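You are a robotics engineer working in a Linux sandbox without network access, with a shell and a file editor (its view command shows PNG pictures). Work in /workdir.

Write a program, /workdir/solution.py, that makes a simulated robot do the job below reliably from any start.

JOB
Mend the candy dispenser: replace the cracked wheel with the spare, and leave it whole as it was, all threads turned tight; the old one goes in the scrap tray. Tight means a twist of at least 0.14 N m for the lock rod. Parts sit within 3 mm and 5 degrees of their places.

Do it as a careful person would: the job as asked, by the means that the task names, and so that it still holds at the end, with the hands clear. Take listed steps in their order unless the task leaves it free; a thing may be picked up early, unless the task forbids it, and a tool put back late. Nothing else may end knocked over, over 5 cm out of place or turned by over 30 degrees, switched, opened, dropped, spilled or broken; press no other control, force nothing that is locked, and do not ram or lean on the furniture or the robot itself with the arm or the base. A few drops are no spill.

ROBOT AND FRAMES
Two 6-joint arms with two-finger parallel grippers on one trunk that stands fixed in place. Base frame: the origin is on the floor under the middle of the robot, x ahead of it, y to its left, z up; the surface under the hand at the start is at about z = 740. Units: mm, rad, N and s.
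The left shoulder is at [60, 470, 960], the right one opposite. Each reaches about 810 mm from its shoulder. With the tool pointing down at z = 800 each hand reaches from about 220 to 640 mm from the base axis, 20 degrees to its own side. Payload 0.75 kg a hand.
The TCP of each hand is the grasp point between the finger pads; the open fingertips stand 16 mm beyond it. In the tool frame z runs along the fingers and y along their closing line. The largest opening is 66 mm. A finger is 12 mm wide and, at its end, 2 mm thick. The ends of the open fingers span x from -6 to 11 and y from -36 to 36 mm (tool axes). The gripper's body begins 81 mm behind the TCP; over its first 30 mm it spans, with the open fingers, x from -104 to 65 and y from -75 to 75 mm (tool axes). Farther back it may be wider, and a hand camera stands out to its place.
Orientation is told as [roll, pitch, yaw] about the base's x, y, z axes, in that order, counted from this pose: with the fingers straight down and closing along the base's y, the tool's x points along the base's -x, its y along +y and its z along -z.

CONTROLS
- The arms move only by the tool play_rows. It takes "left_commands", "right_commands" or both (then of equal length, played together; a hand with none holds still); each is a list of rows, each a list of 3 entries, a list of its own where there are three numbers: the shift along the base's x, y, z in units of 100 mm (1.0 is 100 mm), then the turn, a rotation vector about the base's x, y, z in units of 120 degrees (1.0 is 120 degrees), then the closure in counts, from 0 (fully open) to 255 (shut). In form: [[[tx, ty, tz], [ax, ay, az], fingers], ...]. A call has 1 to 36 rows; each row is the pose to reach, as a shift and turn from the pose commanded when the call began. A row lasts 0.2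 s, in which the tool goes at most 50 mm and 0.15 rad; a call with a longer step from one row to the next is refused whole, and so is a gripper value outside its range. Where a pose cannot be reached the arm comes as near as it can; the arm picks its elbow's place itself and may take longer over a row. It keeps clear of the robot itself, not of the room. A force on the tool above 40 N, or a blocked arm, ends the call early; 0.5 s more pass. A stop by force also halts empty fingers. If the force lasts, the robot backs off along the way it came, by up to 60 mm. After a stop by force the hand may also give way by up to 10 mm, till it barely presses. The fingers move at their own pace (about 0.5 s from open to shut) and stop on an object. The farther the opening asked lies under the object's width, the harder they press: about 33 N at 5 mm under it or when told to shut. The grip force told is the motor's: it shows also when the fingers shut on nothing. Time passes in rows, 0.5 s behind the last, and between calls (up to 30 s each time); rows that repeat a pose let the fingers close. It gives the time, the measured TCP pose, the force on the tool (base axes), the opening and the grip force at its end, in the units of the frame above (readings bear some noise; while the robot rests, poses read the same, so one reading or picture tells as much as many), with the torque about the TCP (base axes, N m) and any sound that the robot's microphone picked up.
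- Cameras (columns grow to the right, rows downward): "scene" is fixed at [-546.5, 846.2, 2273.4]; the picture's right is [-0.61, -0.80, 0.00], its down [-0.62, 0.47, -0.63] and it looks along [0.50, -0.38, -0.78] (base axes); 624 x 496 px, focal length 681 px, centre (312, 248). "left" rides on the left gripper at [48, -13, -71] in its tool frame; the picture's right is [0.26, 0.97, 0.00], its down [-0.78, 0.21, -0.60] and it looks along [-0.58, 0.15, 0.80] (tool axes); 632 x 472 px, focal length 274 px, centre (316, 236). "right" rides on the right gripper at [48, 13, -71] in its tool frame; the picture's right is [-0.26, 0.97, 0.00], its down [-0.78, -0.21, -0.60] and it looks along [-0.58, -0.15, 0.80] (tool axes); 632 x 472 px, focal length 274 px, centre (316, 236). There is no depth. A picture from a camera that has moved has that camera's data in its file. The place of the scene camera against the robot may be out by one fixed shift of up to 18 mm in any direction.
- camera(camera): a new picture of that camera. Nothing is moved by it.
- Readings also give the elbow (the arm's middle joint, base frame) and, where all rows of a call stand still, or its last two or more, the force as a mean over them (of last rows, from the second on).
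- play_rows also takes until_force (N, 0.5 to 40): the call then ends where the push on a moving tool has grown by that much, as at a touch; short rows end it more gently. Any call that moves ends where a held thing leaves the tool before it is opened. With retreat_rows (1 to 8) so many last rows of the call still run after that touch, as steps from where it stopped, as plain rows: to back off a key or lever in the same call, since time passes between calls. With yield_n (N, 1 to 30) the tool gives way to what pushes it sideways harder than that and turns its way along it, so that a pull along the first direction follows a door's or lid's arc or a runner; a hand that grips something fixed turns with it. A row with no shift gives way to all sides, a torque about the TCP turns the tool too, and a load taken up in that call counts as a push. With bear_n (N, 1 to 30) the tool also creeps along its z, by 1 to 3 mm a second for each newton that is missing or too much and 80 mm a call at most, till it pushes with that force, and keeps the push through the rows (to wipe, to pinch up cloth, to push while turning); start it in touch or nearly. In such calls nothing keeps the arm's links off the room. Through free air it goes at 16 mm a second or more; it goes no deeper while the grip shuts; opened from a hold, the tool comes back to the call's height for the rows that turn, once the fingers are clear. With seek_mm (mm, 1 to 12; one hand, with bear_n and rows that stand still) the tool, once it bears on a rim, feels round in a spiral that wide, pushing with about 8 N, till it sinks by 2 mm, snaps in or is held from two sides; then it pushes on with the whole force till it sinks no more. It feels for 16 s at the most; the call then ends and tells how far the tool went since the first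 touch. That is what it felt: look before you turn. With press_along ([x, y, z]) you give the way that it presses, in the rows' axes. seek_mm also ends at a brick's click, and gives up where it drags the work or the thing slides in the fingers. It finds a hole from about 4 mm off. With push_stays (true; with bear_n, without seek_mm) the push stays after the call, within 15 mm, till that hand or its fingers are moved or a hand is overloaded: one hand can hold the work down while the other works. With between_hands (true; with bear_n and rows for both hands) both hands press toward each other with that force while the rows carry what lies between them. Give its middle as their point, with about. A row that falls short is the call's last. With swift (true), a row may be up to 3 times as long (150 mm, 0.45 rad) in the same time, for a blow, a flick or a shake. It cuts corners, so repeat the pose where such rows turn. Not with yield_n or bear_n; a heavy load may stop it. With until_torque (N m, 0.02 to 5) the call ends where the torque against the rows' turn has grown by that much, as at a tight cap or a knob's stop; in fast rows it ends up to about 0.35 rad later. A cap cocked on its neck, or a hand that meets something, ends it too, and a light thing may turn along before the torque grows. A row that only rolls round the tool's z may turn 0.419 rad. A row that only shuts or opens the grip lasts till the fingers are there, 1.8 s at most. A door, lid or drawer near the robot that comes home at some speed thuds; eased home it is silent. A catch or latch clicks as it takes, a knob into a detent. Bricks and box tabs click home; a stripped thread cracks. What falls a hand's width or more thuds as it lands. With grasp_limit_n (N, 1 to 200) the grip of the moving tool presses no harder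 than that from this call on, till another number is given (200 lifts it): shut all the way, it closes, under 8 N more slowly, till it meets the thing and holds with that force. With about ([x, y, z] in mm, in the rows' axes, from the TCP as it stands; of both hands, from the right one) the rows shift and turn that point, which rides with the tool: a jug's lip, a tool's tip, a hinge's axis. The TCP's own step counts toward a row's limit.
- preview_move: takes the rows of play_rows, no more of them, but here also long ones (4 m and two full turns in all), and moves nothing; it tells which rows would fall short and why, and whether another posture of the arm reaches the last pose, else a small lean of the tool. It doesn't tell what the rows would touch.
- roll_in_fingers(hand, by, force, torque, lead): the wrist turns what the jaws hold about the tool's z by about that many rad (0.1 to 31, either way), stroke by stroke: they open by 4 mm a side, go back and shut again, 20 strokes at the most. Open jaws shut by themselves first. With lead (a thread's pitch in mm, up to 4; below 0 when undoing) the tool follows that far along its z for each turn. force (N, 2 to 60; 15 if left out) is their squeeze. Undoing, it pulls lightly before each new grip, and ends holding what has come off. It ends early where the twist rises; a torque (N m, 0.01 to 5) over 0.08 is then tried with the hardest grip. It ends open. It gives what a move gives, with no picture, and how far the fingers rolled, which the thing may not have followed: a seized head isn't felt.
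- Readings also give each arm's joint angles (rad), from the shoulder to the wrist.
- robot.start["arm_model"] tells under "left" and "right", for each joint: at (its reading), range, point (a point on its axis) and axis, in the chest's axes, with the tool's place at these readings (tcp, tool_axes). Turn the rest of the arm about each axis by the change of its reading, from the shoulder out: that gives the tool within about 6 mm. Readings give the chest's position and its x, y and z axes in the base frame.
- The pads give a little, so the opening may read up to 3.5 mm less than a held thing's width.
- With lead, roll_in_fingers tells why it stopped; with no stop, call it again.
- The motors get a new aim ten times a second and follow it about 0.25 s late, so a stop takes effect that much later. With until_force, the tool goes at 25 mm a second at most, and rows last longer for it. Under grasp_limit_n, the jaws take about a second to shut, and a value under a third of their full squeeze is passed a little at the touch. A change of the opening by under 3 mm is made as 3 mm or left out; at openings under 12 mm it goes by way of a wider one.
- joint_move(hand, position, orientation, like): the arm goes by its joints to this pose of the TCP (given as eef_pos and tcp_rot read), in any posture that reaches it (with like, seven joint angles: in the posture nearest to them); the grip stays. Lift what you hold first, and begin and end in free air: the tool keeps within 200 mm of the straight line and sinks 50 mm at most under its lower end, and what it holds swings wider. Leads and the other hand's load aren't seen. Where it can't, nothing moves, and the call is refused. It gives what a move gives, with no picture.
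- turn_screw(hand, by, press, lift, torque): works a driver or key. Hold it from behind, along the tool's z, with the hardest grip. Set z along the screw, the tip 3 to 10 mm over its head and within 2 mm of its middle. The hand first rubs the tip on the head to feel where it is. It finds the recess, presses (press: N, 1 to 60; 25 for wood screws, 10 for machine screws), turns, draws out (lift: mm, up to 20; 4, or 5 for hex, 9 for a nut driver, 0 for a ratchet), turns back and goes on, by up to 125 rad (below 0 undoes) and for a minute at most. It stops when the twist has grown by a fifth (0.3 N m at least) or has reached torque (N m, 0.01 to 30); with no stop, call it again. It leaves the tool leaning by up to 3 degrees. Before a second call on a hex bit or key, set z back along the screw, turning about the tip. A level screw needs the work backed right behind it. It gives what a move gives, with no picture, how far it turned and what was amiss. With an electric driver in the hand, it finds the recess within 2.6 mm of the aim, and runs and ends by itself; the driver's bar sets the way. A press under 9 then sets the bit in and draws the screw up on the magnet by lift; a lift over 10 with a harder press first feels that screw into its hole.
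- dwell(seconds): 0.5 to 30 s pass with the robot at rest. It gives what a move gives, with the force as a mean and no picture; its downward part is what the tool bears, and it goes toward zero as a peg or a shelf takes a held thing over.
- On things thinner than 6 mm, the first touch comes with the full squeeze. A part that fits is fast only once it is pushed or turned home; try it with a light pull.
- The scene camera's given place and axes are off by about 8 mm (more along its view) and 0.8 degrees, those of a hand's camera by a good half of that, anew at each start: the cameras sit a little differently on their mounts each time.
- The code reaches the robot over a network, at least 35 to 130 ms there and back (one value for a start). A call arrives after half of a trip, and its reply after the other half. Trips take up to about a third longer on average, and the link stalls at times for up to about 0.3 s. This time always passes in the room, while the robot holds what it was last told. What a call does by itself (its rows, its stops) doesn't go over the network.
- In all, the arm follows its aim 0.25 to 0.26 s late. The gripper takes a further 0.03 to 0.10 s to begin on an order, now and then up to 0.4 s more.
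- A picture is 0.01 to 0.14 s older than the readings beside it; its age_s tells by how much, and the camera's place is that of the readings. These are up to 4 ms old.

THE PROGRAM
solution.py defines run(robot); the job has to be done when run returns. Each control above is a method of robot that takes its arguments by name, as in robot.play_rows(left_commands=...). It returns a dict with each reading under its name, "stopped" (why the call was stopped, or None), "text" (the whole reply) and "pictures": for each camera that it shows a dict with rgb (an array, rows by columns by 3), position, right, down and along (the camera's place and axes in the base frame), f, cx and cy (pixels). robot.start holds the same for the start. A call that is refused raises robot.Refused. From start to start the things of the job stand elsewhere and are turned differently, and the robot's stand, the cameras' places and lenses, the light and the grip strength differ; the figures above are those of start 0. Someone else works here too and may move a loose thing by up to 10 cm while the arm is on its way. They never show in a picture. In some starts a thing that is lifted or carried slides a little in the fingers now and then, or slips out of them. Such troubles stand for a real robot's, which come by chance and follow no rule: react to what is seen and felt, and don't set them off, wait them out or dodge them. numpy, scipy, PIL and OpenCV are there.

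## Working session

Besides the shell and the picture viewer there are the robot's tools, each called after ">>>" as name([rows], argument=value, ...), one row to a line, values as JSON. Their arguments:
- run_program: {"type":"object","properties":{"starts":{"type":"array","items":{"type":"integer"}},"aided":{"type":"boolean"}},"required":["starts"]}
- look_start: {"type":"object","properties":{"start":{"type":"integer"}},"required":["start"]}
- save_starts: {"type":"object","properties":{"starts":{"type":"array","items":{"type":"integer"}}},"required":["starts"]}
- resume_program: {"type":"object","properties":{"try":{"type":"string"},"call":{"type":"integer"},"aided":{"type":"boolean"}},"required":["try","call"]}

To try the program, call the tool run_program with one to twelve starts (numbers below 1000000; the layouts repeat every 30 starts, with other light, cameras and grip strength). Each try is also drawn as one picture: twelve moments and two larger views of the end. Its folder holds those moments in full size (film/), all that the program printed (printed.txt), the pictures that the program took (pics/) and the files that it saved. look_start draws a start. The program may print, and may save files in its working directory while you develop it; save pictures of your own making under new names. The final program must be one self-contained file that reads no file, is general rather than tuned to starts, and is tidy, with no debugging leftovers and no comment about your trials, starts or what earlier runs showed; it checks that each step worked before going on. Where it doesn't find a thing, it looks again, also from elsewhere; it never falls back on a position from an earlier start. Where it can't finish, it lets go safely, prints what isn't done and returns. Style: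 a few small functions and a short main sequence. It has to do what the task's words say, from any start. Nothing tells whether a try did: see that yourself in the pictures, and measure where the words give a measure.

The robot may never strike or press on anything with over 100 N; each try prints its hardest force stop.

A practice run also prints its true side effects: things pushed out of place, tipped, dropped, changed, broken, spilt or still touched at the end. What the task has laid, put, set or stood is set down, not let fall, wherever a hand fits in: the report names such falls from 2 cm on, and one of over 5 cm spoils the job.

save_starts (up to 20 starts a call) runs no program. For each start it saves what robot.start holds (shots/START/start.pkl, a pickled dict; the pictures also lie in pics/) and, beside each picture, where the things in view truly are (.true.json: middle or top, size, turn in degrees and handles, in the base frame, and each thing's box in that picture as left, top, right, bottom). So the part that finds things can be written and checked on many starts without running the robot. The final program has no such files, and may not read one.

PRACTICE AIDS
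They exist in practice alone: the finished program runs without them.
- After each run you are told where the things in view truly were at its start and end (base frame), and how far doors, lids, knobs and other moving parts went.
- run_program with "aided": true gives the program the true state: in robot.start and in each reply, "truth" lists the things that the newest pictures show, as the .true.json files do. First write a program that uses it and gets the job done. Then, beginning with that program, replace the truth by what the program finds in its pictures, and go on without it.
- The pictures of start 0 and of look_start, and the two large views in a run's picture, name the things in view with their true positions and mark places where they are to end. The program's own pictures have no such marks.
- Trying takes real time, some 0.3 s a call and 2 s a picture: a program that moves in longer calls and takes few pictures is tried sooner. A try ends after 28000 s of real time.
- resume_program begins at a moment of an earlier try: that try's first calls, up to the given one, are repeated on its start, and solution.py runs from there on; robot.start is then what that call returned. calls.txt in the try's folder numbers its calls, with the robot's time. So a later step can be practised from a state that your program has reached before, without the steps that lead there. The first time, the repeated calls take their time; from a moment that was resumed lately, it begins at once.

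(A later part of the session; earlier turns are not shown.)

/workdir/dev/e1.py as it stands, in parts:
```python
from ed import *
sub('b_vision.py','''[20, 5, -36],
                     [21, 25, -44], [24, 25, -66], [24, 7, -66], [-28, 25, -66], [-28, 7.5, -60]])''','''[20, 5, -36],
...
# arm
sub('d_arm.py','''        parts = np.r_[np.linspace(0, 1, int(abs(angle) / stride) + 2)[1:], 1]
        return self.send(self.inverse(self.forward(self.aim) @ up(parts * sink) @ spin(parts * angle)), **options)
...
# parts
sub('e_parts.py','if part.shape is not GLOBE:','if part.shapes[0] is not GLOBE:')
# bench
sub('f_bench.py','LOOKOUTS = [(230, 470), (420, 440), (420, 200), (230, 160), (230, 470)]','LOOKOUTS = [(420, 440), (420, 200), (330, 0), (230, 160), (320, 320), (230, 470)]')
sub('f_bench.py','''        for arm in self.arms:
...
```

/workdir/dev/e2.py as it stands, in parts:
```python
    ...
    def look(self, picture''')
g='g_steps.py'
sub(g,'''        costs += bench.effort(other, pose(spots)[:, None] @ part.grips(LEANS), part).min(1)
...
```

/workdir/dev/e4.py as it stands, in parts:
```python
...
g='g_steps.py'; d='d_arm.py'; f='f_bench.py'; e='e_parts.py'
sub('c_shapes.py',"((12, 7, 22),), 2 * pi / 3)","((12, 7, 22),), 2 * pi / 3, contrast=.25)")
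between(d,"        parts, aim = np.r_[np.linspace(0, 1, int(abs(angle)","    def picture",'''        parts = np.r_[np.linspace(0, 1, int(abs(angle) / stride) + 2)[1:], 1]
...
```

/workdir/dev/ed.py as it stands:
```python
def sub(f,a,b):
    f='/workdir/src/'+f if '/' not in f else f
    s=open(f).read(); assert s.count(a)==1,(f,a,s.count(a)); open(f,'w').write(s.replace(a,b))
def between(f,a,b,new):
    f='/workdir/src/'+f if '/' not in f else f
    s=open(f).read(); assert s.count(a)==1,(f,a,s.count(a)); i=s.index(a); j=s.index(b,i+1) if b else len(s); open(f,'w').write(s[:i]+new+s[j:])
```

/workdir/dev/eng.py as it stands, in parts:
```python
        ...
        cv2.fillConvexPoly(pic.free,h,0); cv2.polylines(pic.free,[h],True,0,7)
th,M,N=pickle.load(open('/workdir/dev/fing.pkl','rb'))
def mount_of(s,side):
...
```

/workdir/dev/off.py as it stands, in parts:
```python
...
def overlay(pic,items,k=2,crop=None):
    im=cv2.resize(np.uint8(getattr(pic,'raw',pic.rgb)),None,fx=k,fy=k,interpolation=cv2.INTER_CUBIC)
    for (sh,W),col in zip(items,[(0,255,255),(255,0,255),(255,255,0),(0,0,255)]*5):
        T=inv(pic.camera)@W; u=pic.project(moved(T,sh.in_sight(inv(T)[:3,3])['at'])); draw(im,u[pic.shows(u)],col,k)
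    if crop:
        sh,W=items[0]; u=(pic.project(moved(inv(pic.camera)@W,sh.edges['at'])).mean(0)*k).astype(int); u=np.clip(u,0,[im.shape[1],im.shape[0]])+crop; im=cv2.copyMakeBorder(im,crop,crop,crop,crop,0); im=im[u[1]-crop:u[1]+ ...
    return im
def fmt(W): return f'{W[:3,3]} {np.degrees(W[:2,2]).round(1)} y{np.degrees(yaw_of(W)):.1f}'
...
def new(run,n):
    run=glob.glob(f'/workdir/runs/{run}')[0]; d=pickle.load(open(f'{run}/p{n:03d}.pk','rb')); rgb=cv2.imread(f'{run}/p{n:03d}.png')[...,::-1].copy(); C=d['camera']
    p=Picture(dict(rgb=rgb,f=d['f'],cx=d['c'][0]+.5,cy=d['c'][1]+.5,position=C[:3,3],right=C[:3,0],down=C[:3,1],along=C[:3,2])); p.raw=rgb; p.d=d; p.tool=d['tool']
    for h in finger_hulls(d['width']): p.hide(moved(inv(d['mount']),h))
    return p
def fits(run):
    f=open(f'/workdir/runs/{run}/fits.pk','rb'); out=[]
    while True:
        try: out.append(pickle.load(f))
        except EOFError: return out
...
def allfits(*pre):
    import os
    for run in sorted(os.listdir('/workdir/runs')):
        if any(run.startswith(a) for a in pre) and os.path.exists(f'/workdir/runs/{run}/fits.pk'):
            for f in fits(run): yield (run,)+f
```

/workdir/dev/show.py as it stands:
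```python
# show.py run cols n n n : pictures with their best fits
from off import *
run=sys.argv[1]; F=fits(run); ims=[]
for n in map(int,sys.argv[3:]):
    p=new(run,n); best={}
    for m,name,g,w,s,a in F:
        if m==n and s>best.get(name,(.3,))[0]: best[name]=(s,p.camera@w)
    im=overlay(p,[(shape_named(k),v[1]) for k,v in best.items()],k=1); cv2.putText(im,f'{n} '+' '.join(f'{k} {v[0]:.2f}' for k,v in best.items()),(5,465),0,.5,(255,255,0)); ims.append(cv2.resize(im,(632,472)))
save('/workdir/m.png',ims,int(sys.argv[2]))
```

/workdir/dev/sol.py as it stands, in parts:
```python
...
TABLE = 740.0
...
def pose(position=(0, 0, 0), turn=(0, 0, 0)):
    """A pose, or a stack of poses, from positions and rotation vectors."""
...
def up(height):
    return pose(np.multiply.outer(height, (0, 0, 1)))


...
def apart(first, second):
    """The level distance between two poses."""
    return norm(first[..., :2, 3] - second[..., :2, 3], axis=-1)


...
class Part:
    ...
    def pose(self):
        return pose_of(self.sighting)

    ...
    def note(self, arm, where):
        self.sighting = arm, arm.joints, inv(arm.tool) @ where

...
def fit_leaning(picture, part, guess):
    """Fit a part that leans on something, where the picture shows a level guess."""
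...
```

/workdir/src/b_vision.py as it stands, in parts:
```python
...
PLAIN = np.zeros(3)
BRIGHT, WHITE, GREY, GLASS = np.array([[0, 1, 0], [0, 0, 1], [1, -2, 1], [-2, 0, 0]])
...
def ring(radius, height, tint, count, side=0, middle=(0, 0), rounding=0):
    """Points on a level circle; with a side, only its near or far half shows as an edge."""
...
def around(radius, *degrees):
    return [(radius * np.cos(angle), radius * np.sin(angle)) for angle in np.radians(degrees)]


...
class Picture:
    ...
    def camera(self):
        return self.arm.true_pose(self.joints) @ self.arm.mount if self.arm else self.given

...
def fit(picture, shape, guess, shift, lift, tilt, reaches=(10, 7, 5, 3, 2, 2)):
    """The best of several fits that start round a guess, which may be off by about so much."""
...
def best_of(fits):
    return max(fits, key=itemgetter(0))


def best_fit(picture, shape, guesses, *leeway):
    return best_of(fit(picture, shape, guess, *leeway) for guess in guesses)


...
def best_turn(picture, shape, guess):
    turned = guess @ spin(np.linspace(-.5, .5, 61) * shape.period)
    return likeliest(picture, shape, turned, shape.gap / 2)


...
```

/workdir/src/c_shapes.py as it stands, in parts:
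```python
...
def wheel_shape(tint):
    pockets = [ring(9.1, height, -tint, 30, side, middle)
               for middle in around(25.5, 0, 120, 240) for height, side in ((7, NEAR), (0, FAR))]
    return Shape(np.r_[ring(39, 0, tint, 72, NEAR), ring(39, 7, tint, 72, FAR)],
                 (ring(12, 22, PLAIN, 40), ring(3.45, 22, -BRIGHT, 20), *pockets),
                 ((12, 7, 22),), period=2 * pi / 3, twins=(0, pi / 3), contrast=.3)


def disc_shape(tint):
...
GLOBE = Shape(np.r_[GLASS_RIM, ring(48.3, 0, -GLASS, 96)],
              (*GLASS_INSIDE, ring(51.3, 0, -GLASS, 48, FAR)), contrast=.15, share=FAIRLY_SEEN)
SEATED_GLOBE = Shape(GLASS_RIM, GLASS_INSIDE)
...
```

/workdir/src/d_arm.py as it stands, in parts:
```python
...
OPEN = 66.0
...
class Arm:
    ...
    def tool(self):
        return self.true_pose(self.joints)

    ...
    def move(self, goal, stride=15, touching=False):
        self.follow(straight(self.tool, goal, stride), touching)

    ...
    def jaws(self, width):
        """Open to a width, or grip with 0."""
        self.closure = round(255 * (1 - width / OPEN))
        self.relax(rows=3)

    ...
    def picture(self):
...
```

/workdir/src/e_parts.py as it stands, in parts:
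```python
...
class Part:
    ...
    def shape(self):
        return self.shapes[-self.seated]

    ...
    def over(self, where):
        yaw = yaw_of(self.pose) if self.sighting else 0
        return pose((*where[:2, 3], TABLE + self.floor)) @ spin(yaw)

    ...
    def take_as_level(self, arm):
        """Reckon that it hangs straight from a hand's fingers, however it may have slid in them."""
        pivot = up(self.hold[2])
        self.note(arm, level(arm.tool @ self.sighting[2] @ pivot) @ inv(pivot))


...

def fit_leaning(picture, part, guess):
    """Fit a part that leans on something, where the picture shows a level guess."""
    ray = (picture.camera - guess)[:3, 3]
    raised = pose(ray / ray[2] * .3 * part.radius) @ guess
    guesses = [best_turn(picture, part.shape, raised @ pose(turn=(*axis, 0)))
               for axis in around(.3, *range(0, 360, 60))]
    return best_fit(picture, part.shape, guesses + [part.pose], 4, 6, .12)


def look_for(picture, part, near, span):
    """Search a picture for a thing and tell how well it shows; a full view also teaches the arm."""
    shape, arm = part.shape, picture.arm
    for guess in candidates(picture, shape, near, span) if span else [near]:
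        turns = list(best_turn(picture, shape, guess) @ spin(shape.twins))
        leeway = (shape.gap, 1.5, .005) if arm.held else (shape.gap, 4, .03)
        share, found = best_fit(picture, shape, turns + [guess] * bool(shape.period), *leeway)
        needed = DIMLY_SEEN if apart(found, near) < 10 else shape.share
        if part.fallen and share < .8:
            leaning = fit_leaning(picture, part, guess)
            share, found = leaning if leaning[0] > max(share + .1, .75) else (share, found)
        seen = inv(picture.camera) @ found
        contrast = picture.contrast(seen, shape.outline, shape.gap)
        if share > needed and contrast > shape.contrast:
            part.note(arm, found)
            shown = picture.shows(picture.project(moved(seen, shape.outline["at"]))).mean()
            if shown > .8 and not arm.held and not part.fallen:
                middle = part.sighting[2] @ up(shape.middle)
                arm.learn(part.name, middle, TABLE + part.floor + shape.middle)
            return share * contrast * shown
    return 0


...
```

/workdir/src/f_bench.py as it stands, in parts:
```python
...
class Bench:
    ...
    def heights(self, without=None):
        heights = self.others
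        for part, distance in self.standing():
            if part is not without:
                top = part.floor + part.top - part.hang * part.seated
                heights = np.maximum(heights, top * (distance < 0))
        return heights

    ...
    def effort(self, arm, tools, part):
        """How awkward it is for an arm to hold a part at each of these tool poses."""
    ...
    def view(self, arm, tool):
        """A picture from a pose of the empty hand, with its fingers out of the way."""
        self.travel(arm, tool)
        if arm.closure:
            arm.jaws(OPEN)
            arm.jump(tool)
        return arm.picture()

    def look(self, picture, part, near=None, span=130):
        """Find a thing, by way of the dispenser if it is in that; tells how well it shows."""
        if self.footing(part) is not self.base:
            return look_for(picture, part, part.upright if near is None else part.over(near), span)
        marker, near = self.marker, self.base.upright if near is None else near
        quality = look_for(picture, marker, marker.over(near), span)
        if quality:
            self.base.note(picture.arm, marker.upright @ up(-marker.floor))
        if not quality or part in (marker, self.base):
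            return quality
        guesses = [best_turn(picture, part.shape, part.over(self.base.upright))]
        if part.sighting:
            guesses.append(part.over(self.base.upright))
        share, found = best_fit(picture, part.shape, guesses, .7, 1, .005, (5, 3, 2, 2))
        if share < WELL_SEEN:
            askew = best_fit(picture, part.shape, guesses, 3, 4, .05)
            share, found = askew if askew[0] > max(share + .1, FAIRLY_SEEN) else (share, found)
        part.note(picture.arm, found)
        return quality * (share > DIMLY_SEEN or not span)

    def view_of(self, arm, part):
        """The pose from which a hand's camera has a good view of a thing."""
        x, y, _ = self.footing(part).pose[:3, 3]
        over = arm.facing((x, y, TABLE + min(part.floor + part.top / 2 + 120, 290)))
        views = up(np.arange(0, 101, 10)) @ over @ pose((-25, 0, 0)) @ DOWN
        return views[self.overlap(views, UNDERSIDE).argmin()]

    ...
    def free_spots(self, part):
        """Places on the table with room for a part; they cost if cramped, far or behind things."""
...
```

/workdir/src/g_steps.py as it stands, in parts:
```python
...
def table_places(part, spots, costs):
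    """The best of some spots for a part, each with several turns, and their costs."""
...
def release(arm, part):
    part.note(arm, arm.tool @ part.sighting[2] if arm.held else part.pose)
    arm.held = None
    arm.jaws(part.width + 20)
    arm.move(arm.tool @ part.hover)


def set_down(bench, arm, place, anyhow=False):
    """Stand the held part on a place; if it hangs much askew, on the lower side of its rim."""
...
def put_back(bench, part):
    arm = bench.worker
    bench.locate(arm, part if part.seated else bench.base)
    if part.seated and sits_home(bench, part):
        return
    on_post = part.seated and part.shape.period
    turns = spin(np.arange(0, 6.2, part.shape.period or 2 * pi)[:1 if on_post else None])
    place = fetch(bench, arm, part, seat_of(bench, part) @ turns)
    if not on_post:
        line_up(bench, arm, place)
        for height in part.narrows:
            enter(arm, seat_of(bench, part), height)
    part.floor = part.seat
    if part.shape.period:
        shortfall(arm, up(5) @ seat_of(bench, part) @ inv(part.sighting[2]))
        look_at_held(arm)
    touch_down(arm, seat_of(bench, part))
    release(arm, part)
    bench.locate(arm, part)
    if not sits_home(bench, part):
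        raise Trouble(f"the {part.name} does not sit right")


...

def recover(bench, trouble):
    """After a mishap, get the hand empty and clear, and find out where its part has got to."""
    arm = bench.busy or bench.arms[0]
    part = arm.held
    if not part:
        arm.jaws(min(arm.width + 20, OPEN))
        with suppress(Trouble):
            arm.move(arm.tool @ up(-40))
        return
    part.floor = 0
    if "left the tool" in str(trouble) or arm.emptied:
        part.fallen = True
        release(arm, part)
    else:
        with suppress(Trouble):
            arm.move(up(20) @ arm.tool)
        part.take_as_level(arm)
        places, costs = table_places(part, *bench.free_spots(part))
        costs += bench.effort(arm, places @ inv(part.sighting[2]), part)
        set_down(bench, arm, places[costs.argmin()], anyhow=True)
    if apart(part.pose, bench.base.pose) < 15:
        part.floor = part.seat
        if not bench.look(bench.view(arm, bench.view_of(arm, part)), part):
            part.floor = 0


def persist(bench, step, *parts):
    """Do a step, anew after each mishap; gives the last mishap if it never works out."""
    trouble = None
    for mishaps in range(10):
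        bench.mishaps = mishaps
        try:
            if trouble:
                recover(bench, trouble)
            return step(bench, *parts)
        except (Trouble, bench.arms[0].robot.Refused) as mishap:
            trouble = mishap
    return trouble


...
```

```bash
cd /workdir; awk '$1>150 && $1<=185' runs/052_start72/log.txt | cut -c1-170 | grep -v "fit .*(0\.[45]"; cd dev; python3 show.py 052_start72 3 17 19 20 21 34 35
```

```text
151  303.1     PIC 28 left [ 428.6  398.8 1068.3][ 0.1 -0.2]y0.2 err [ 0.  -0.2 -0.7 -0.1 -3.4] 0.8
151  303.1      fit GLOBE (0.60 [783.7 549.2 762.1][10.1  6. ]y-0.6) d [ 8.2 -2.8  3.2] c0.16
151  303.1      fit GLOBE (0.63 [769.7 553.3 768.7][-7.9 -7.1]y-0.2) d [-5.8  1.3  9.8] c0.29
152  309.9     go 14 [ 430.8  161.6 1068.9][-0.5  0.3]y-0.1 miss [ 0.8  1.6 -1.1] F25
153  309.9     PIC 29 left [ 430.8  161.6 1068.9][-0.5  0.3]y-0.1 err [ 0.  -0.2 -0.7 -0.1 -3.4] 0.8
154  315.8     go 11 [ 307.2   21.2 1067.5][-0.   0.4]y0.1 miss [-0.3  1.9 -2.5] F28
155  315.8     PIC 30 left [ 307.2   21.2 1067.5][-0.   0.4]y0.1 err [ 0.  -0.2 -0.7 -0.1 -3.4] 0.8
156  321.6     go 11 [ 240.8  119.2 1070.9][ 0.1 -0.3]y0.2 miss [ 0.8 -0.8  0.9] F17
157  321.6     PIC 31 left [ 240.8  119.2 1070.9][ 0.1 -0.3]y0.2 err [ 0.  -0.2 -0.7 -0.1 -3.4] 0.8
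158  326.9     go 10 [ 330.3  280.1 1071. ][-0.1 -0.3]y0.0 miss [0.3 0.1 1. ] F14
159  326.9     PIC 32 left [ 330.3  280.1 1071. ][-0.1 -0.3]y0.0 err [ 0.  -0.2 -0.7 -0.1 -3.4] 0.8
160  332.6     go 9 [ 238.   430.8 1069. ][-0.3  0.1]y-0.1 miss [-2.   0.8 -1. ] F11
161  332.6     PIC 33 left [ 238.   430.8 1069. ][-0.3  0.1]y-0.1 err [ 0.  -0.2 -0.7 -0.1 -3.4] 0.8
161  332.6      fit GLOBE (0.67 [248.3 532.1 733.2][-2.4 -2.5]y-0.1) d [-1.7  2.1 -6.8] c0.48
161  332.6      fit GLOBE (0.70 [247.9 531.5 735.5][-0.6 -3.9]y-0.6) d [  0.6   6.6 -23.4] c0.50
161  332.6    survey -> (globe)
162  338.8    go 17 [223.9 525.1 971.3][-0.2  0.1]y18.4 miss [-0.6  0.9 -0.7] F7
163  338.8    PIC 34 left [223.9 525.1 971.3][-0.2  0.1]y18.4 err [ 0.  -0.2 -0.7 -0.1 -3.4] 0.8
163  338.8     fit GLOBE (0.74 [247.1 528.4 738.8][-0.4 -0.2]y-0.1) d [-4.4 -1.9 -1.2] c0.49
163  338.8     fit GLOBE (0.65 [248.4 528.8 734.3][-2.5 -0.7]y-0.1) d [ 0.1 -3.3  1.1] c0.41
163  338.8   plan  left globe <1350> <1350> 
163  338.8   plan -> ([47.6 16.5 89.5][ 0. -0.]y-67.5 [380. 560. 740.][0. 0.]y89.9)
163  338.8   pick  left globe [47.6 16.5 89.5][ 0. -0.]y-67.5 
164  345.9    go 22 [293.9 543.9 859.8][0.3 0.1]y-67.7 miss [-0.  -0.5  0.6] F5
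165  345.9    PIC 35 left [293.9 543.9 859.8][0.3 0.1]y-67.7 err [ 0.  -0.2 -0.7 -0.1 -3.4] 0.8
165  345.9     fit GLOBE (0.71 [246.5 528.8 740.3][0.1 0.4]y-0.1) d [-0.3  0.6  0.3] c0.36
165  345.9     fit GLOBE (0.71 [246.5 528.8 740.3][0.1 0.4]y-0.1) d [-0.6  0.4  1.5] c0.36
166  348.0    jaws 23.2 22.9 [292.5 543.8 859.2][ 0.1 -0.1]y-67.8 F3
167  350.4    go 6 [293.8 545.8 828.8][ 0.1 -0. ]y-67.5 miss [-0.5 -0.  -0.8] F7
168  351.8    jaws 0 3.1 [293.6 545.7 828.6][ 0.  -0.1]y-67.8 F2
168  351.8   set_down  left [380. 560. 740.][0. 0.]y89.9 
169  358.0    go 23 [363.3 607.  885.2][-0.6  0. ]y22.3 miss [-0.4  0.1 -3.3] F5
170  358.0    PIC 36 left [363.3 607.  885.2][-0.6  0. ]y22.3 err [ 0.  -0.2 -0.7 -0.1 -3.4] 0.8
170  358.0     fit GLOBE (0.79 [378.5 560.6 796.7][ 0.3 -0.1]y89.9) d [-0.7  0.6  0. ] c0.25
171  361.2    go 10 [364.2 605.9 837.6][-0.6  0. ]y22.4 miss [-0.1 -0.8 -0.8] F6
172  363.2    go 5 [364.7 606.6 828.6][-0.3  0.1]y22.3 miss [ 0.4 -0.1  4.3] F15
173  364.6    jaws 23.2 23.1 [363.9 606.  826.8][-0.6  0. ]y22.3 F6
174  366.6    go 5 [363.8 606.3 855.7][-0.9 -0.3]y22.2 miss [-0.4  0.3 -1.6] F9
174  366.6  set_aside  brush disc 
174  366.6   locate  left brush disc 
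175  372.0    go 21 [397.1 349.2 963.1][-0.1  0. ]y-19.5 miss [-2.4  0.4  0.1] F12
176  373.4    jaws 66.0 65.9 [397.3 349.  963. ][-0.1 -0.1]y-19.5 F6
177  374.2    jump left [397.3 349.  963. ][-0.1 -0.1]y-19.5 miss [-2.2  0.2 -0. ] 
178  374.2    PIC 37 left [397.3 349.  963. ][-0.1 -0.1]y-19.5 err [ 0.  -0.2 -0.7 -0.1 -3.4] 0.8
178  374.2     fit DISC_BRIGHT (0.94 [422.8 340.5 834.3][ 0.2 -0. ]y-39.2) d [-0.3  0.1  0.3] c1.00
178  374.2     fit DISC_BRIGHT (0.94 [422.8 340.5 834.3][ 0.2 -0. ]y-39.2) d [-0.3  0.1  0.3] c1.00
178  374.2   plan  left brush disc <1350> <1350> 
178  374.2   plan -> ([ 2.8  1.1 22. ][0. 0.]y22.5 [520. 200. 740.][0. 0.]y-69.2)
178  374.2   pick  left brush disc [ 2.8  1.1 22. ][0. 0.]y22.5 
179  377.6    go 9 [425.1 339.3 887.1][-0.4  0.1]y-16.9 miss [-0.9 -0.3 -1.2] F5
180  377.6    PIC 38 left [425.1 339.3 887.1][-0.4  0.1]y-16.9 err [ 0.  -0.2 -0.7 -0.  -3.4] 0.5
180  377.6     fit DISC_BRIGHT (0.94 [423.2 341.  834.4][-0.  -0.1]y-39.4) d [0.2 0.5 0.4] c0.99
180  377.6     fit DISC_BRIGHT (0.94 [423.2 341.  834.4][-0.  -0.1]y-39.4) d [0.2 0.5 0.4] c0.99
181  379.1    jaws 41.3 40.9 [426.1 339.  886.6][-0.3  0. ]y-16.9 F4
182  381.6    go 6 [427.4 340.7 855.6][-0.5  0.2]y-16.7 miss [ 0.7  0.9 -0.6] F5
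183  382.9    jaws 0 21.2 [427.  339.6 855.5][-0.4  0.1]y-17.0 F4
183  382.9   set_down  left [520. 200. 740.][0. 0.]y-69.2 
184  388.6    go 20 [521.9 198.1 820.3][-0.2  0.2]y-47.1 miss [-0.3  0.5 -1. ] F4
185  388.6    PIC 39 left [521.9 198.1 820.3][-0.2  0.2]y-47.1 err [ 0.1 -0.4 -0.7  0.  -3.4] 0.2
185  388.6     fit DISC_GREY (0.89 [519.6 200.5 798.8][-0.3  0. ]y-69.5) d [-0.1 -0.1 -0.2] c0.78
```

View /workdir/m.png

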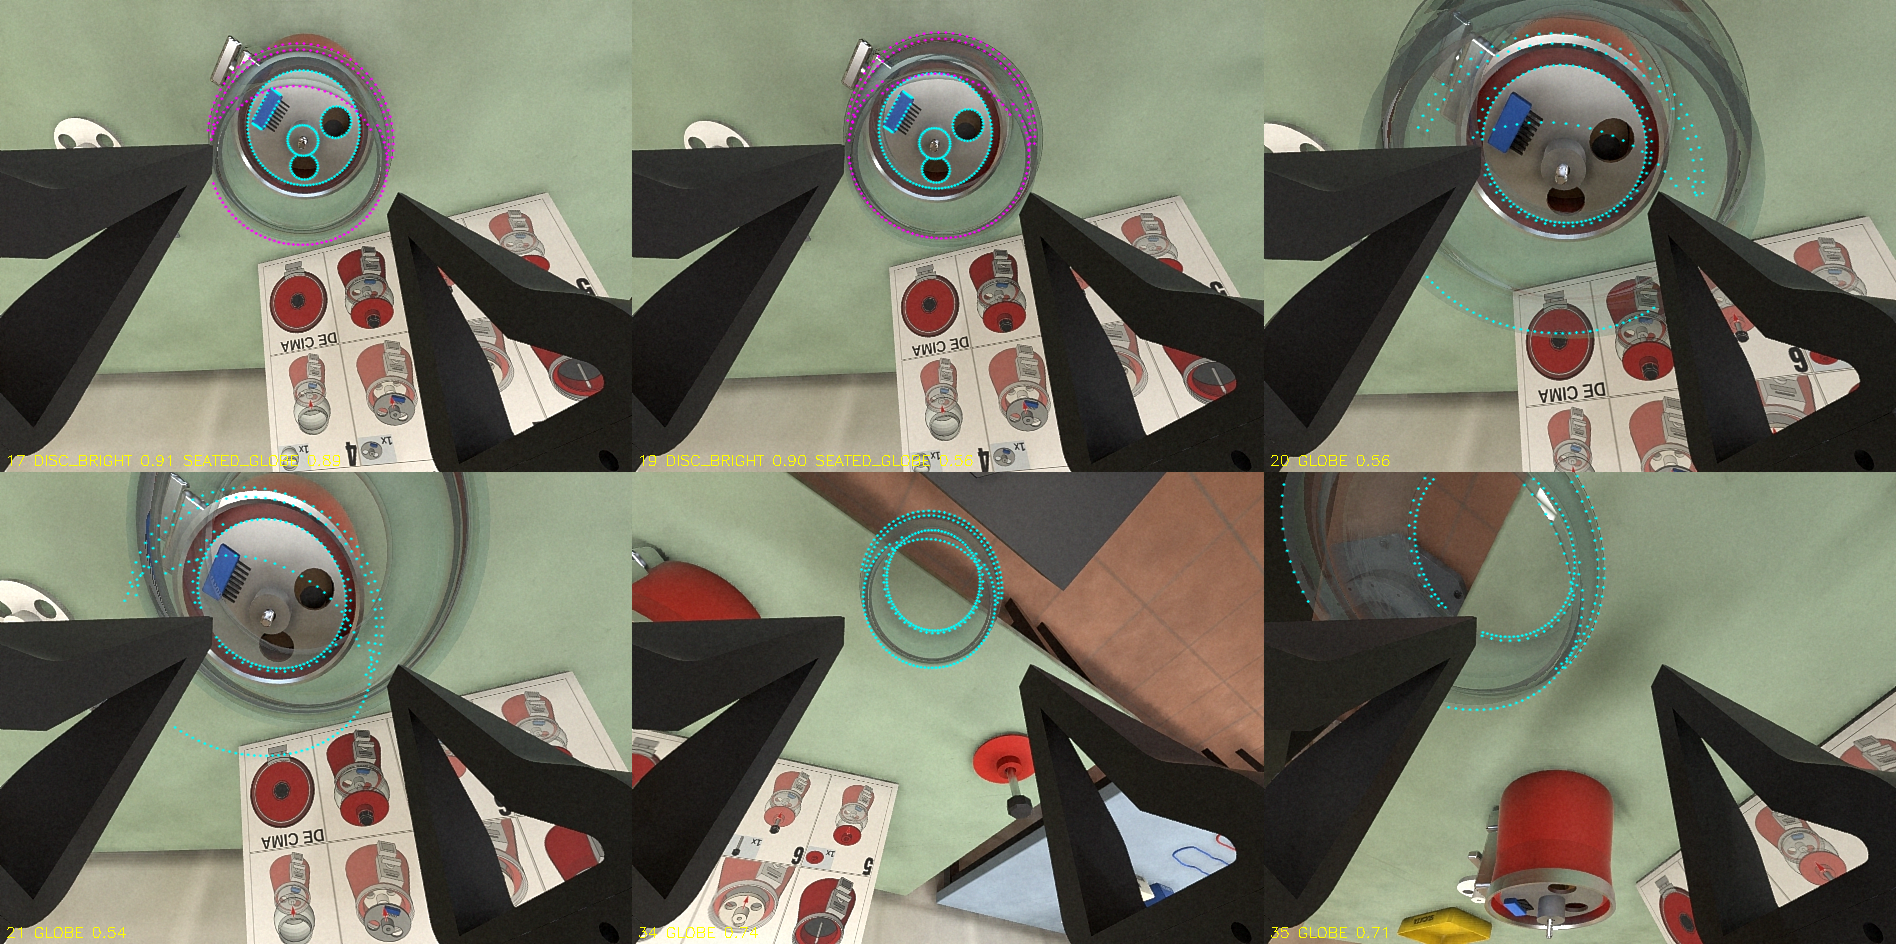

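```bash
cd /workdir; cat > dev/t34.py <<'EOF'
from off import *
p=new('052_start72',19); g=pose((422.8,340.4,834))
for h in (0,5,10,15): 
    s,W=fit(p,SEATED_GLOBE,up(h)@g,3,4,.05); print(h,round(s,2),fmt(W))
class A: held=None; joints=None
def mk(p,shape,r,g):
    a=A(); a.tool=np.eye(4); a.true_pose=lambda j:np.eye(4); a.mount=p.given; p.arm=a
    part=Part('x',[shape],radius=r,top=22,fallen=True); part.note(a,g); return part
s,W=fit_leaning(p,mk(p,SEATED_GLOBE,63,up(10)@g),g); print('lean',round(s,2),fmt(W))
# false positives: part absent
import collections
R=collections.defaultdict(list); done=set()
for run,n,name,g,T,share,a in allfits('049','052'):
    if name in('BASE','DISC_BRIGHT') and share>.75 and (run,n) not in done:
        done.add((run,n)); p=new(run,n); W=p.camera@T
        if p.d['width']<60 or p.tool[2,3]<915 or p.tool[2,3]>1040: continue
        names={f[1] for f in fits(run) if f[0]==n}
        xy=(W@up(101 if name=='BASE' else 0))[:2,3]
        tests=[('globe',SEATED_GLOBE,63,94)] if name=='DISC_BRIGHT' and 'SEATED_GLOBE' not in names else [('disc',disc_shape(BRIGHT),46,94)] if 'WHEEL_WHITE' in names else [('wheel',wheel_shape(WHITE),39,70)] if names=={'BASE'} else []
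        for k,sh,r,z in tests:
            if len(R[k])>=40: continue
            g=pose((*xy,740+z)); s0=fit(p,sh,best_turn(p,sh,g),.7,1,.005,(5,3,2,2))[0]
            s1=best_fit(p,sh,[best_turn(p,sh,up(h)@g) for h in(0,10,20,30)],3,4,.05)[0]; s2=fit_leaning(p,mk(p,sh,r,up(10)@g),g)[0]
            R[k].append((s0,s1,s2))
for k,v in R.items(): print(k); print(np.array(sorted(v)).T)
EOF
cd dev; python3 t34.py
```

```text
0 0.56 [416.52 347.78 829.54] [ 0.5 -1.5] y0.0
5 0.56 [418.84 347.04 838.33] [-0.1 -1.8] y-0.0
10 0.53 [418.81 348.07 839.04] [ 0.1 -3.1] y0.0
15 0.48 [418.28 346.5  845.37] [-0.9 -3.1] y-0.0
lean 0.65 [417.39 353.63 843.59] [-0.5 -7.9] y-0.0
globe
[[0.2  0.2  0.2  0.2  0.21 0.21 0.22 0.22 0.22 0.23 0.23 0.23 0.24 0.25 0.27 0.27 0.27 0.27 0.28 0.28 0.29 0.29 0.29 0.31 0.32 0.32 0.33 0.33 0.34 0.36 0.76 0.76 0.79
  0.79 0.8  0.81 0.82 0.84 0.84 0.89]
 [0.35 0.28 0.26 0.3  0.3  0.3  0.34 0.33 0.31 0.32 0.33 0.31 0.39 0.31 0.36 0.38 0.38 0.33 0.34 0.31 0.34 0.41 0.4  0.39 0.35 0.41 0.39 0.35 0.35 0.41 0.76 0.81 0.79
  0.8  0.8  0.79 0.85 0.84 0.83 0.86]
 [0.38 0.28 0.29 0.3  0.29 0.26 0.34 0.27 0.31 0.33 0.36 0.31 0.37 0.28 0.36 0.31 0.31 0.32 0.36 0.31 0.33 0.4  0.42 0.42 0.39 0.41 0.4  0.34 0.32 0.41 0.6  0.51 0.54
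  0.55 0.81 0.79 0.45 0.59 0.56 0.86]]
wheel
[[0.1  0.1  0.11 0.11 0.14 0.14 0.15 0.19 0.2  0.22 0.23 0.23 0.25 0.28 0.29 0.29 0.29 0.29 0.31 0.31 0.34 0.75 0.76 0.76 0.77 0.77 0.77 0.78 0.78 0.79 0.79 0.79 0.79
  0.8  0.8  0.8  0.81 0.81 0.82 0.83]
 [0.33 0.34 0.33 0.36 0.36 0.34 0.34 0.38 0.36 0.3  0.32 0.33 0.4  0.37 0.34 0.37 0.33 0.38 0.45 0.41 0.41 0.75 0.76 0.78 0.77 0.78 0.78 0.78 0.78 0.79 0.79 0.79 0.8
  0.8  0.81 0.8  0.81 0.83 0.82 0.83]
 [0.27 0.31 0.28 0.33 0.34 0.33 0.26 0.32 0.31 0.34 0.29 0.33 0.33 0.34 0.36 0.33 0.34 0.37 0.42 0.35 0.41 0.75 0.76 0.78 0.77 0.78 0.78 0.78 0.78 0.79 0.79 0.79 0.8
  0.81 0.81 0.8  0.82 0.82 0.82 0.83]]
disc
[[0.14 0.14 0.15 0.18 0.18 0.2  0.21 0.22 0.22 0.23 0.23 0.24 0.24 0.24 0.25 0.25 0.25 0.27 0.27 0.28 0.29 0.3  0.3 ]
 [0.38 0.32 0.37 0.37 0.37 0.36 0.36 0.39 0.42 0.41 0.39 0.38 0.36 0.43 0.37 0.42 0.4  0.42 0.39 0.47 0.37 0.44 0.4 ]
 [0.38 0.4  0.4  0.39 0.43 0.42 0.43 0.51 0.41 0.49 0.49 0.48 0.43 0.54 0.46 0.48 0.44 0.4  0.5  0.47 0.44 0.48 0.47]]
```

```bash
cd /workdir; cat > dev/t35.py <<'EOF'
from off import *
p=new('052_start72',19); g=pose((422.8,340.4,834))
R=[fit(p,SEATED_GLOBE,pose((*s,8))@g,6,6,.12) for s in [(0,0)]+around(10,*range(0,360,45))]
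for s,W in R: print(round(s,2),fmt(W))
s,W=best_of(R); a=overlay(p,[(SEATED_GLOBE,W)],3,400)
R=[fit(p,GLOBE,pose((*s,8))@g,6,6,.12) for s in [(0,0)]+around(10,*range(0,360,45))]
for s,W in R: print(round(s,2),fmt(W))
s,W=best_of(R); b=overlay(p,[(GLOBE,W)],3,400)
cv2.imwrite('/workdir/m.png',np.hstack([a,b])[...,::-1])
EOF
cd dev; python3 t35.py
```

```text
0.7 [418.12 354.1  840.55] [-1.6 -8.1] y-0.1
0.46 [435.28 334.33 835.11] [-0.5  6.2] y0.0
0.47 [420.85 351.63 841.14] [-1.6 -3.1] y-0.0
0.83 [416.27 349.58 843.28] [ 1.2 -2.1] y0.0
0.81 [416.27 349.58 843.31] [ 1.2 -2.2] y0.0
0.83 [416.26 349.56 843.3 ] [ 1.2 -2.1] y0.0
0.46 [415.77 346.63 839.77] [-0.  -2.6] y-0.0
0.46 [432.17 329.96 837.82] [-7.4  5.4] y0.4
0.43 [432.56 330.91 845.72] [2.9 4.5] y-0.1
0.65 [418.05 349.17 843.55] [-1.4 -1.7] y-0.0
0.47 [428.25 341.36 843.72] [-1.7 -0.7] y-0.0
0.5 [425.99 345.83 840.94] [-7.5  3.3] y0.2
0.66 [417.84 348.4  843.5 ] [-1.1 -0.5] y-0.0
0.67 [417.94 348.68 843.52] [-1.2 -0.9] y-0.0
0.64 [416.36 347.37 843.75] [1.  0.8] y-0.0
0.46 [422.32 335.22 844.69] [-4.4  5.8] y0.2
0.45 [426.27 335.46 842.89] [-2.   2.8] y0.0
0.46 [429.58 335.26 837.82] [-4.3 -1.3] y-0.0
```

View /workdir/m.png

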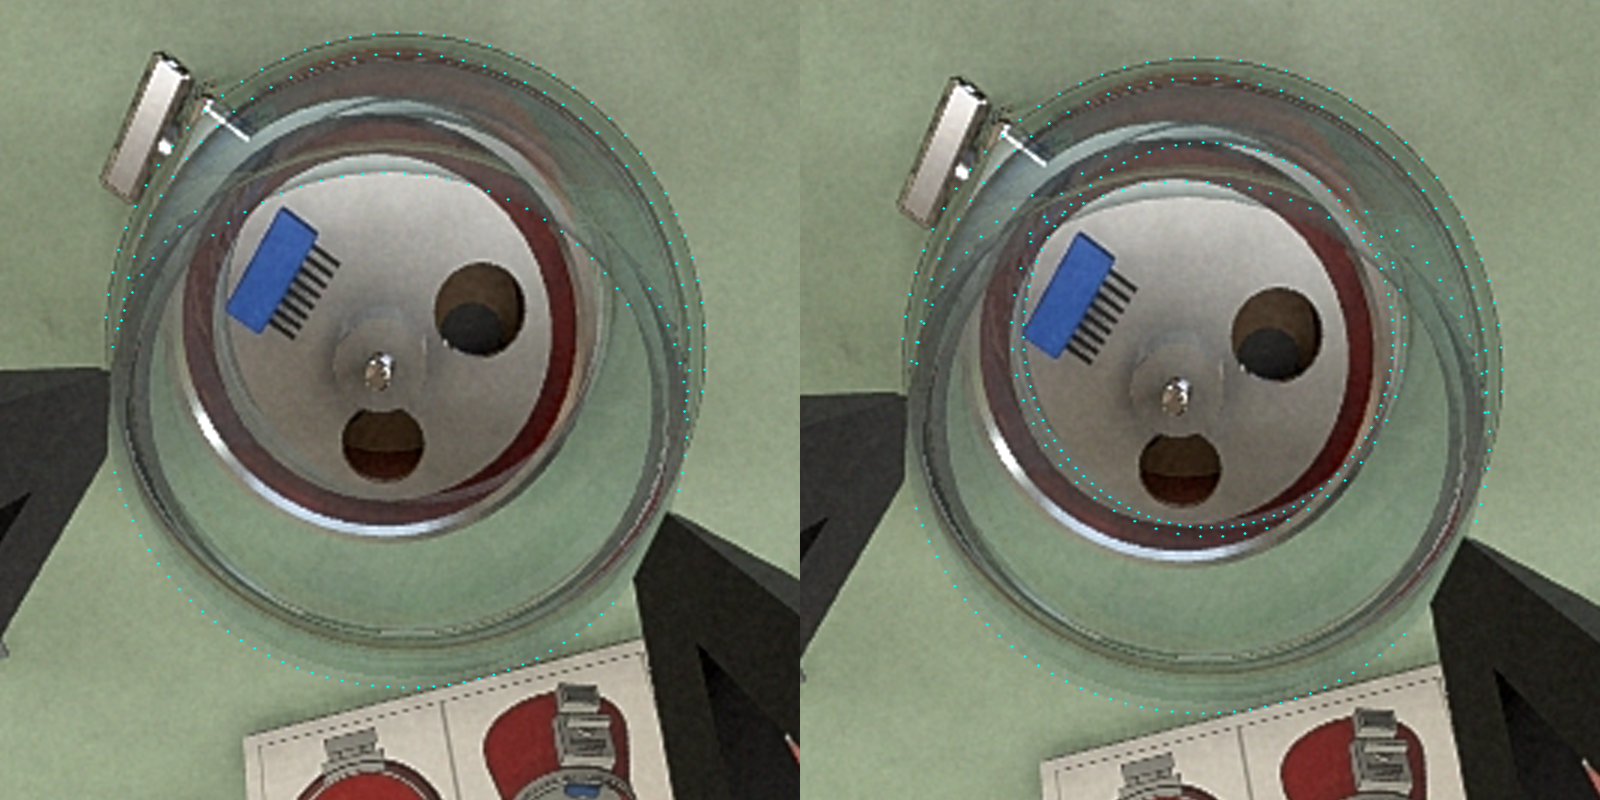

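```bash
cd /workdir; cat > /tmp/e.py <<'EOF'
import sys; sys.path.insert(0,'/workdir/dev')
from ed import *
B,C,D,E,F,G='b_vision.py','c_shapes.py','d_arm.py','e_parts.py','f_bench.py','g_steps.py'
between(E,'def fit_leaning(','def look_for(','''def fit_fallen(picture, part, places):
    """Fit a part that leans at one of some places, or lies a little beside it."""
    sides = ring(1, 0, PLAIN, 6)["at"]
    guesses = [best_turn(picture, part.shape, place @ way)
               for place in places for way in (*pose(10 * sides), *pose(turn=.3 * sides))]
    return best_fit(picture, part.shape, guesses + [part.pose], 6, 6, .12)


''')
sub(E,'''            leaning = fit_leaning(picture, part, guess)
''','''            ray = (picture.camera - guess)[:3, 3]
            leaning = fit_fallen(picture, part, [pose(ray / ray[2] * .3 * part.radius) @ guess])
''')
sub(F,'''        guesses = [best_turn(picture, part.shape, part.over(self.base.upright))]
        if part.sighting:
            guesses.append(part.over(self.base.upright))
''','''        seat = part.over(self.base.upright)
        guesses = [best_turn(picture, part.shape, seat)] + [seat] * bool(part.sighting)
''')
sub(F,'''            askew = best_fit(picture, part.shape, guesses, 3, 4, .05)
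''','''            askew = best_fit(picture, part.shape, guesses, 3, 4, .05)
            if part.fallen:
                askew = best_of([askew, fit_fallen(picture, part, up(part.narrows) @ seat)])
''')
sub(F,'''                top = part.floor + part.top - part.hang * part.seated
''','''                perched = part.fallen and apart(part.pose, self.base.pose) < self.base.radius
                top = (part.seat + 15 if perched else part.floor) + part.top - part.hang * part.seated
'''.replace('''                top = (part.seat + 15 if perched else part.floor) + part.top - part.hang * part.seated
''','''                foot = part.seat + 15 if perched else part.floor
                top = foot + part.top - part.hang * part.seated
'''))
sub(G,'''    on_post = part.seated and part.shape.period
''','''    on_post = part.seated and part.shape.period and part.pose[2, 3] < TABLE + part.seat + 8
''')
between(G,'def recover(','def persist(','''def recover(bench, trouble):
    """After a mishap, get the hand empty and clear."""
    arm = bench.busy or bench.arms[0]
    part = arm.held
    if not part:
        arm.jaws(min(arm.width + 20, OPEN))
        with suppress(Trouble):
            arm.move(arm.tool @ up(-40))
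    elif "left the tool" in str(trouble) or arm.emptied:
        part.floor, part.fallen = 0, True
        release(arm, part)
        if apart(part.pose, bench.base.pose) < 150:
            look_in_dispenser(bench, part)
    else:
        part.floor = 0
        with suppress(Trouble):
            arm.move(up(20) @ arm.tool)
        part.take_as_level(arm)
        places, costs = table_places(part, *bench.free_spots(part))
        costs += bench.effort(arm, places @ inv(part.sighting[2]), part)
        set_down(bench, arm, places[costs.argmin()], anyhow=True)


def look_in_dispenser(bench, part):
    """Find out whether a part has fallen onto the dispenser or beside it."""
    arm, sighting = bench.worker, part.sighting
    part.floor = part.seat
    if not bench.look(bench.view(arm, bench.view_of(arm, part)), part):
        part.floor, part.sighting = 0, sighting


''')
EOF
python3 /tmp/e.py; awk 'length>100{print FILENAME":"FNR": "length": "$0}' src/*.py
cd dev; sed -i 's/fit_leaning/fit_fallen/g' t27.py t34.py; sed -i 's/up(10)@g),g)/up(30)@g),up(dict(globe=(10,),disc=(30,),wheel=(54,23))[globals().get("k","globe")])@g)/g' t34.py; python3 t27.py | grep -v "lean 0.[1-5]"; python3 t34.py
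```

```text
31 0  3.2
   lean 0.68 [ 419.5  -142.04  753.88] [-0.8 19.6] y-51.8
32 0  3.7
   lean 0.72 [ 419.42 -142.4   754.57] [-0.2 19.6] y-54.9
33 0  3.9
   lean 0.6 [ 416.5  -150.49  756.43] [2.5 1.3] y0.8
34 0  3.0
   lean 0.93 [ 420.63 -143.16  755.54] [-0.3 19.7] y-32.8
35 0.63 [ 420.63 -143.16  755.54] [-0.3 19.7] y-32.8 2.0
   lean 0.62 [633.47 149.27 757.91] [-16.1   5.2] y-50.5
36 0  3.6
   lean 0.86 [ 419.46 -140.11  758.44] [ 0.3 19.5] y-32.3
37 0.56 [ 419.46 -140.11  758.44] [ 0.3 19.5] y-32.3 3.2
   lean 0.67 [ 420.19 -141.44  754.76] [ 0.5 19.3] y13.5
38 0  2.9
39 0  3.2
40 0  3.6
41 0  3.7
   lean 0.6 [687.47  30.06 749.34] [13.6  6.8] y-48.2
42 0  3.8
   lean 0.61 [605.4  124.45 759.31] [-13.2  22.9] y45.8
   lean 0.87 [ 380.06 -145.08  759.66] [ 1.5 19.4] y-33.7
43 0.42 [ 380.06 -145.08  759.66] [ 1.5 19.4] y-33.7 2.4
44 0  3.3
45 0  3.7
0 0.56 [416.52 347.78 829.54] [ 0.5 -1.5] y0.0
5 0.56 [418.84 347.04 838.33] [-0.1 -1.8] y-0.0
10 0.53 [418.81 348.07 839.04] [ 0.1 -3.1] y0.0
15 0.48 [418.28 346.5  845.37] [-0.9 -3.1] y-0.0
lean 0.83 [416.26 349.58 843.3 ] [ 1.2 -2.1] y0.0
globe
[[0.2  0.2  0.2  0.2  0.21 0.21 0.22 0.22 0.22 0.23 0.23 0.23 0.24 0.25 0.27 0.27 0.27 0.27 0.28 0.28 0.29 0.29 0.29 0.31 0.32 0.32 0.33 0.33 0.34 0.36 0.76 0.76 0.79
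  0.79 0.8  0.81 0.82 0.84 0.84 0.89]
 [0.35 0.28 0.26 0.3  0.3  0.3  0.34 0.33 0.31 0.32 0.33 0.31 0.39 0.31 0.36 0.38 0.38 0.33 0.34 0.31 0.34 0.41 0.4  0.39 0.35 0.41 0.39 0.35 0.35 0.41 0.76 0.81 0.79
  0.8  0.8  0.79 0.85 0.84 0.83 0.86]
 [0.4  0.28 0.35 0.31 0.3  0.29 0.38 0.35 0.34 0.36 0.37 0.35 0.37 0.33 0.38 0.37 0.37 0.32 0.39 0.31 0.41 0.42 0.41 0.42 0.37 0.45 0.4  0.33 0.35 0.41 0.58 0.5  0.59
  0.49 0.77 0.81 0.49 0.57 0.54 0.86]]
wheel
[[0.1  0.1  0.11 0.11 0.14 0.14 0.15 0.19 0.2  0.22 0.23 0.23 0.25 0.28 0.29 0.29 0.29 0.29 0.31 0.31 0.34 0.75 0.76 0.76 0.77 0.77 0.77 0.78 0.78 0.79 0.79 0.79 0.79
  0.8  0.8  0.8  0.81 0.81 0.82 0.83]
 [0.33 0.34 0.33 0.36 0.36 0.34 0.34 0.38 0.36 0.3  0.32 0.33 0.4  0.37 0.34 0.37 0.33 0.38 0.45 0.41 0.41 0.75 0.76 0.78 0.77 0.78 0.78 0.78 0.78 0.79 0.79 0.79 0.8
  0.8  0.81 0.8  0.81 0.83 0.82 0.83]
 [0.34 0.35 0.33 0.37 0.33 0.37 0.33 0.4  0.33 0.33 0.35 0.31 0.38 0.32 0.33 0.32 0.32 0.34 0.4  0.42 0.42 0.75 0.76 0.77 0.77 0.77 0.78 0.78 0.78 0.79 0.79 0.79 0.8
  0.8  0.8  0.81 0.81 0.82 0.82 0.82]]
disc
[[0.14 0.14 0.15 0.18 0.18 0.2  0.21 0.22 0.22 0.23 0.23 0.24 0.24 0.24 0.25 0.25 0.25 0.27 0.27 0.28 0.29 0.3  0.3 ]
 [0.38 0.32 0.37 0.37 0.37 0.36 0.36 0.39 0.42 0.41 0.39 0.38 0.36 0.43 0.37 0.42 0.4  0.42 0.39 0.47 0.37 0.44 0.4 ]
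 [0.42 0.41 0.46 0.41 0.44 0.42 0.44 0.43 0.48 0.49 0.45 0.43 0.41 0.45 0.43 0.47 0.43 0.43 0.44 0.54 0.43 0.53 0.46]]
```

```bash
cd /workdir; cat > /tmp/e.py <<'EOF'
import sys; sys.path.insert(0,'/workdir/dev')
from ed import *
B,C,D,E,F,G='b_vision.py','c_shapes.py','d_arm.py','e_parts.py','f_bench.py','g_steps.py'
between(E,'def fit_fallen(','def look_for(','''def fit_fallen(picture, part, places):
    """Fit a part that leans at one of some places, or lies a little beside it."""
    shape, sides = part.shape, ring(1, 0, PLAIN, 6)["at"]
    guesses = [best_turn(picture, shape, place @ way)
               for place in places for way in (*pose(10 * sides), *pose(turn=.3 * sides))]
    _, rough = best_fit(picture, shape, guesses + [part.pose], 6, 6, .12)
    return best_fit(picture, shape, [rough, best_turn(picture, shape, rough)], 3, 4, .05)


''')
EOF
python3 /tmp/e.py; cd dev; python3 t27.py | grep -v "lean 0.[1-5]"; python3 t34.py | grep lean
```

```text
   lean 0.64 [651.37  95.8  734.88] [17.3 13.7] y24.6
   lean 0.0 [510.04 -43.   756.53] [ -2.1 -19.9] y6.8
31 0  3.4
   lean 0.89 [ 419.24 -142.23  754.38] [-0.4 19.6] y-33.0
32 0.16 [ 419.24 -142.23  754.38] [-0.4 19.6] y-33.0 1.1
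   lean 0.92 [ 419.41 -142.55  754.71] [-0.3 19.7] y-32.8
33 0.23 [ 419.41 -142.55  754.71] [-0.3 19.7] y-32.8 1.4
   lean 0.64 [ 416.29 -150.67  756.67] [2.9 1.3] y1.1
34 0  3.3
   lean 0.92 [ 420.56 -143.19  755.84] [-0.1 19.8] y-32.7
35 0.62 [ 420.56 -143.19  755.84] [-0.1 19.8] y-32.7 2.1
   lean 0.66 [633.55 150.79 759.95] [-15.3   5.8] y-57.4
36 0  4.0
   lean 0.87 [ 419.2  -140.19  758.96] [ 0.3 19.9] y-32.7
37 0.57 [ 419.2  -140.19  758.96] [ 0.3 19.9] y-32.7 3.5
   lean 0.67 [ 419.99 -141.75  755.56] [ 0.4 19.6] y13.0
38 0  3.4
39 0  3.6
40 0  4.0
41 0  4.3
   lean 0.6 [687.41  30.42 749.29] [13.9  7.4] y-49.1
42 0  4.6
   lean 0.62 [605.67 124.33 759.28] [-13.4  23.7] y45.6
   lean 0.88 [ 380.06 -145.04  759.72] [ 1.3 19.5] y-33.5
43 0.43 [ 380.06 -145.04  759.72] [ 1.3 19.5] y-33.5 2.7
44 0  3.8
45 0  4.3
lean 0.83 [416.27 349.57 843.33] [ 1.2 -2.1] y0.0
```

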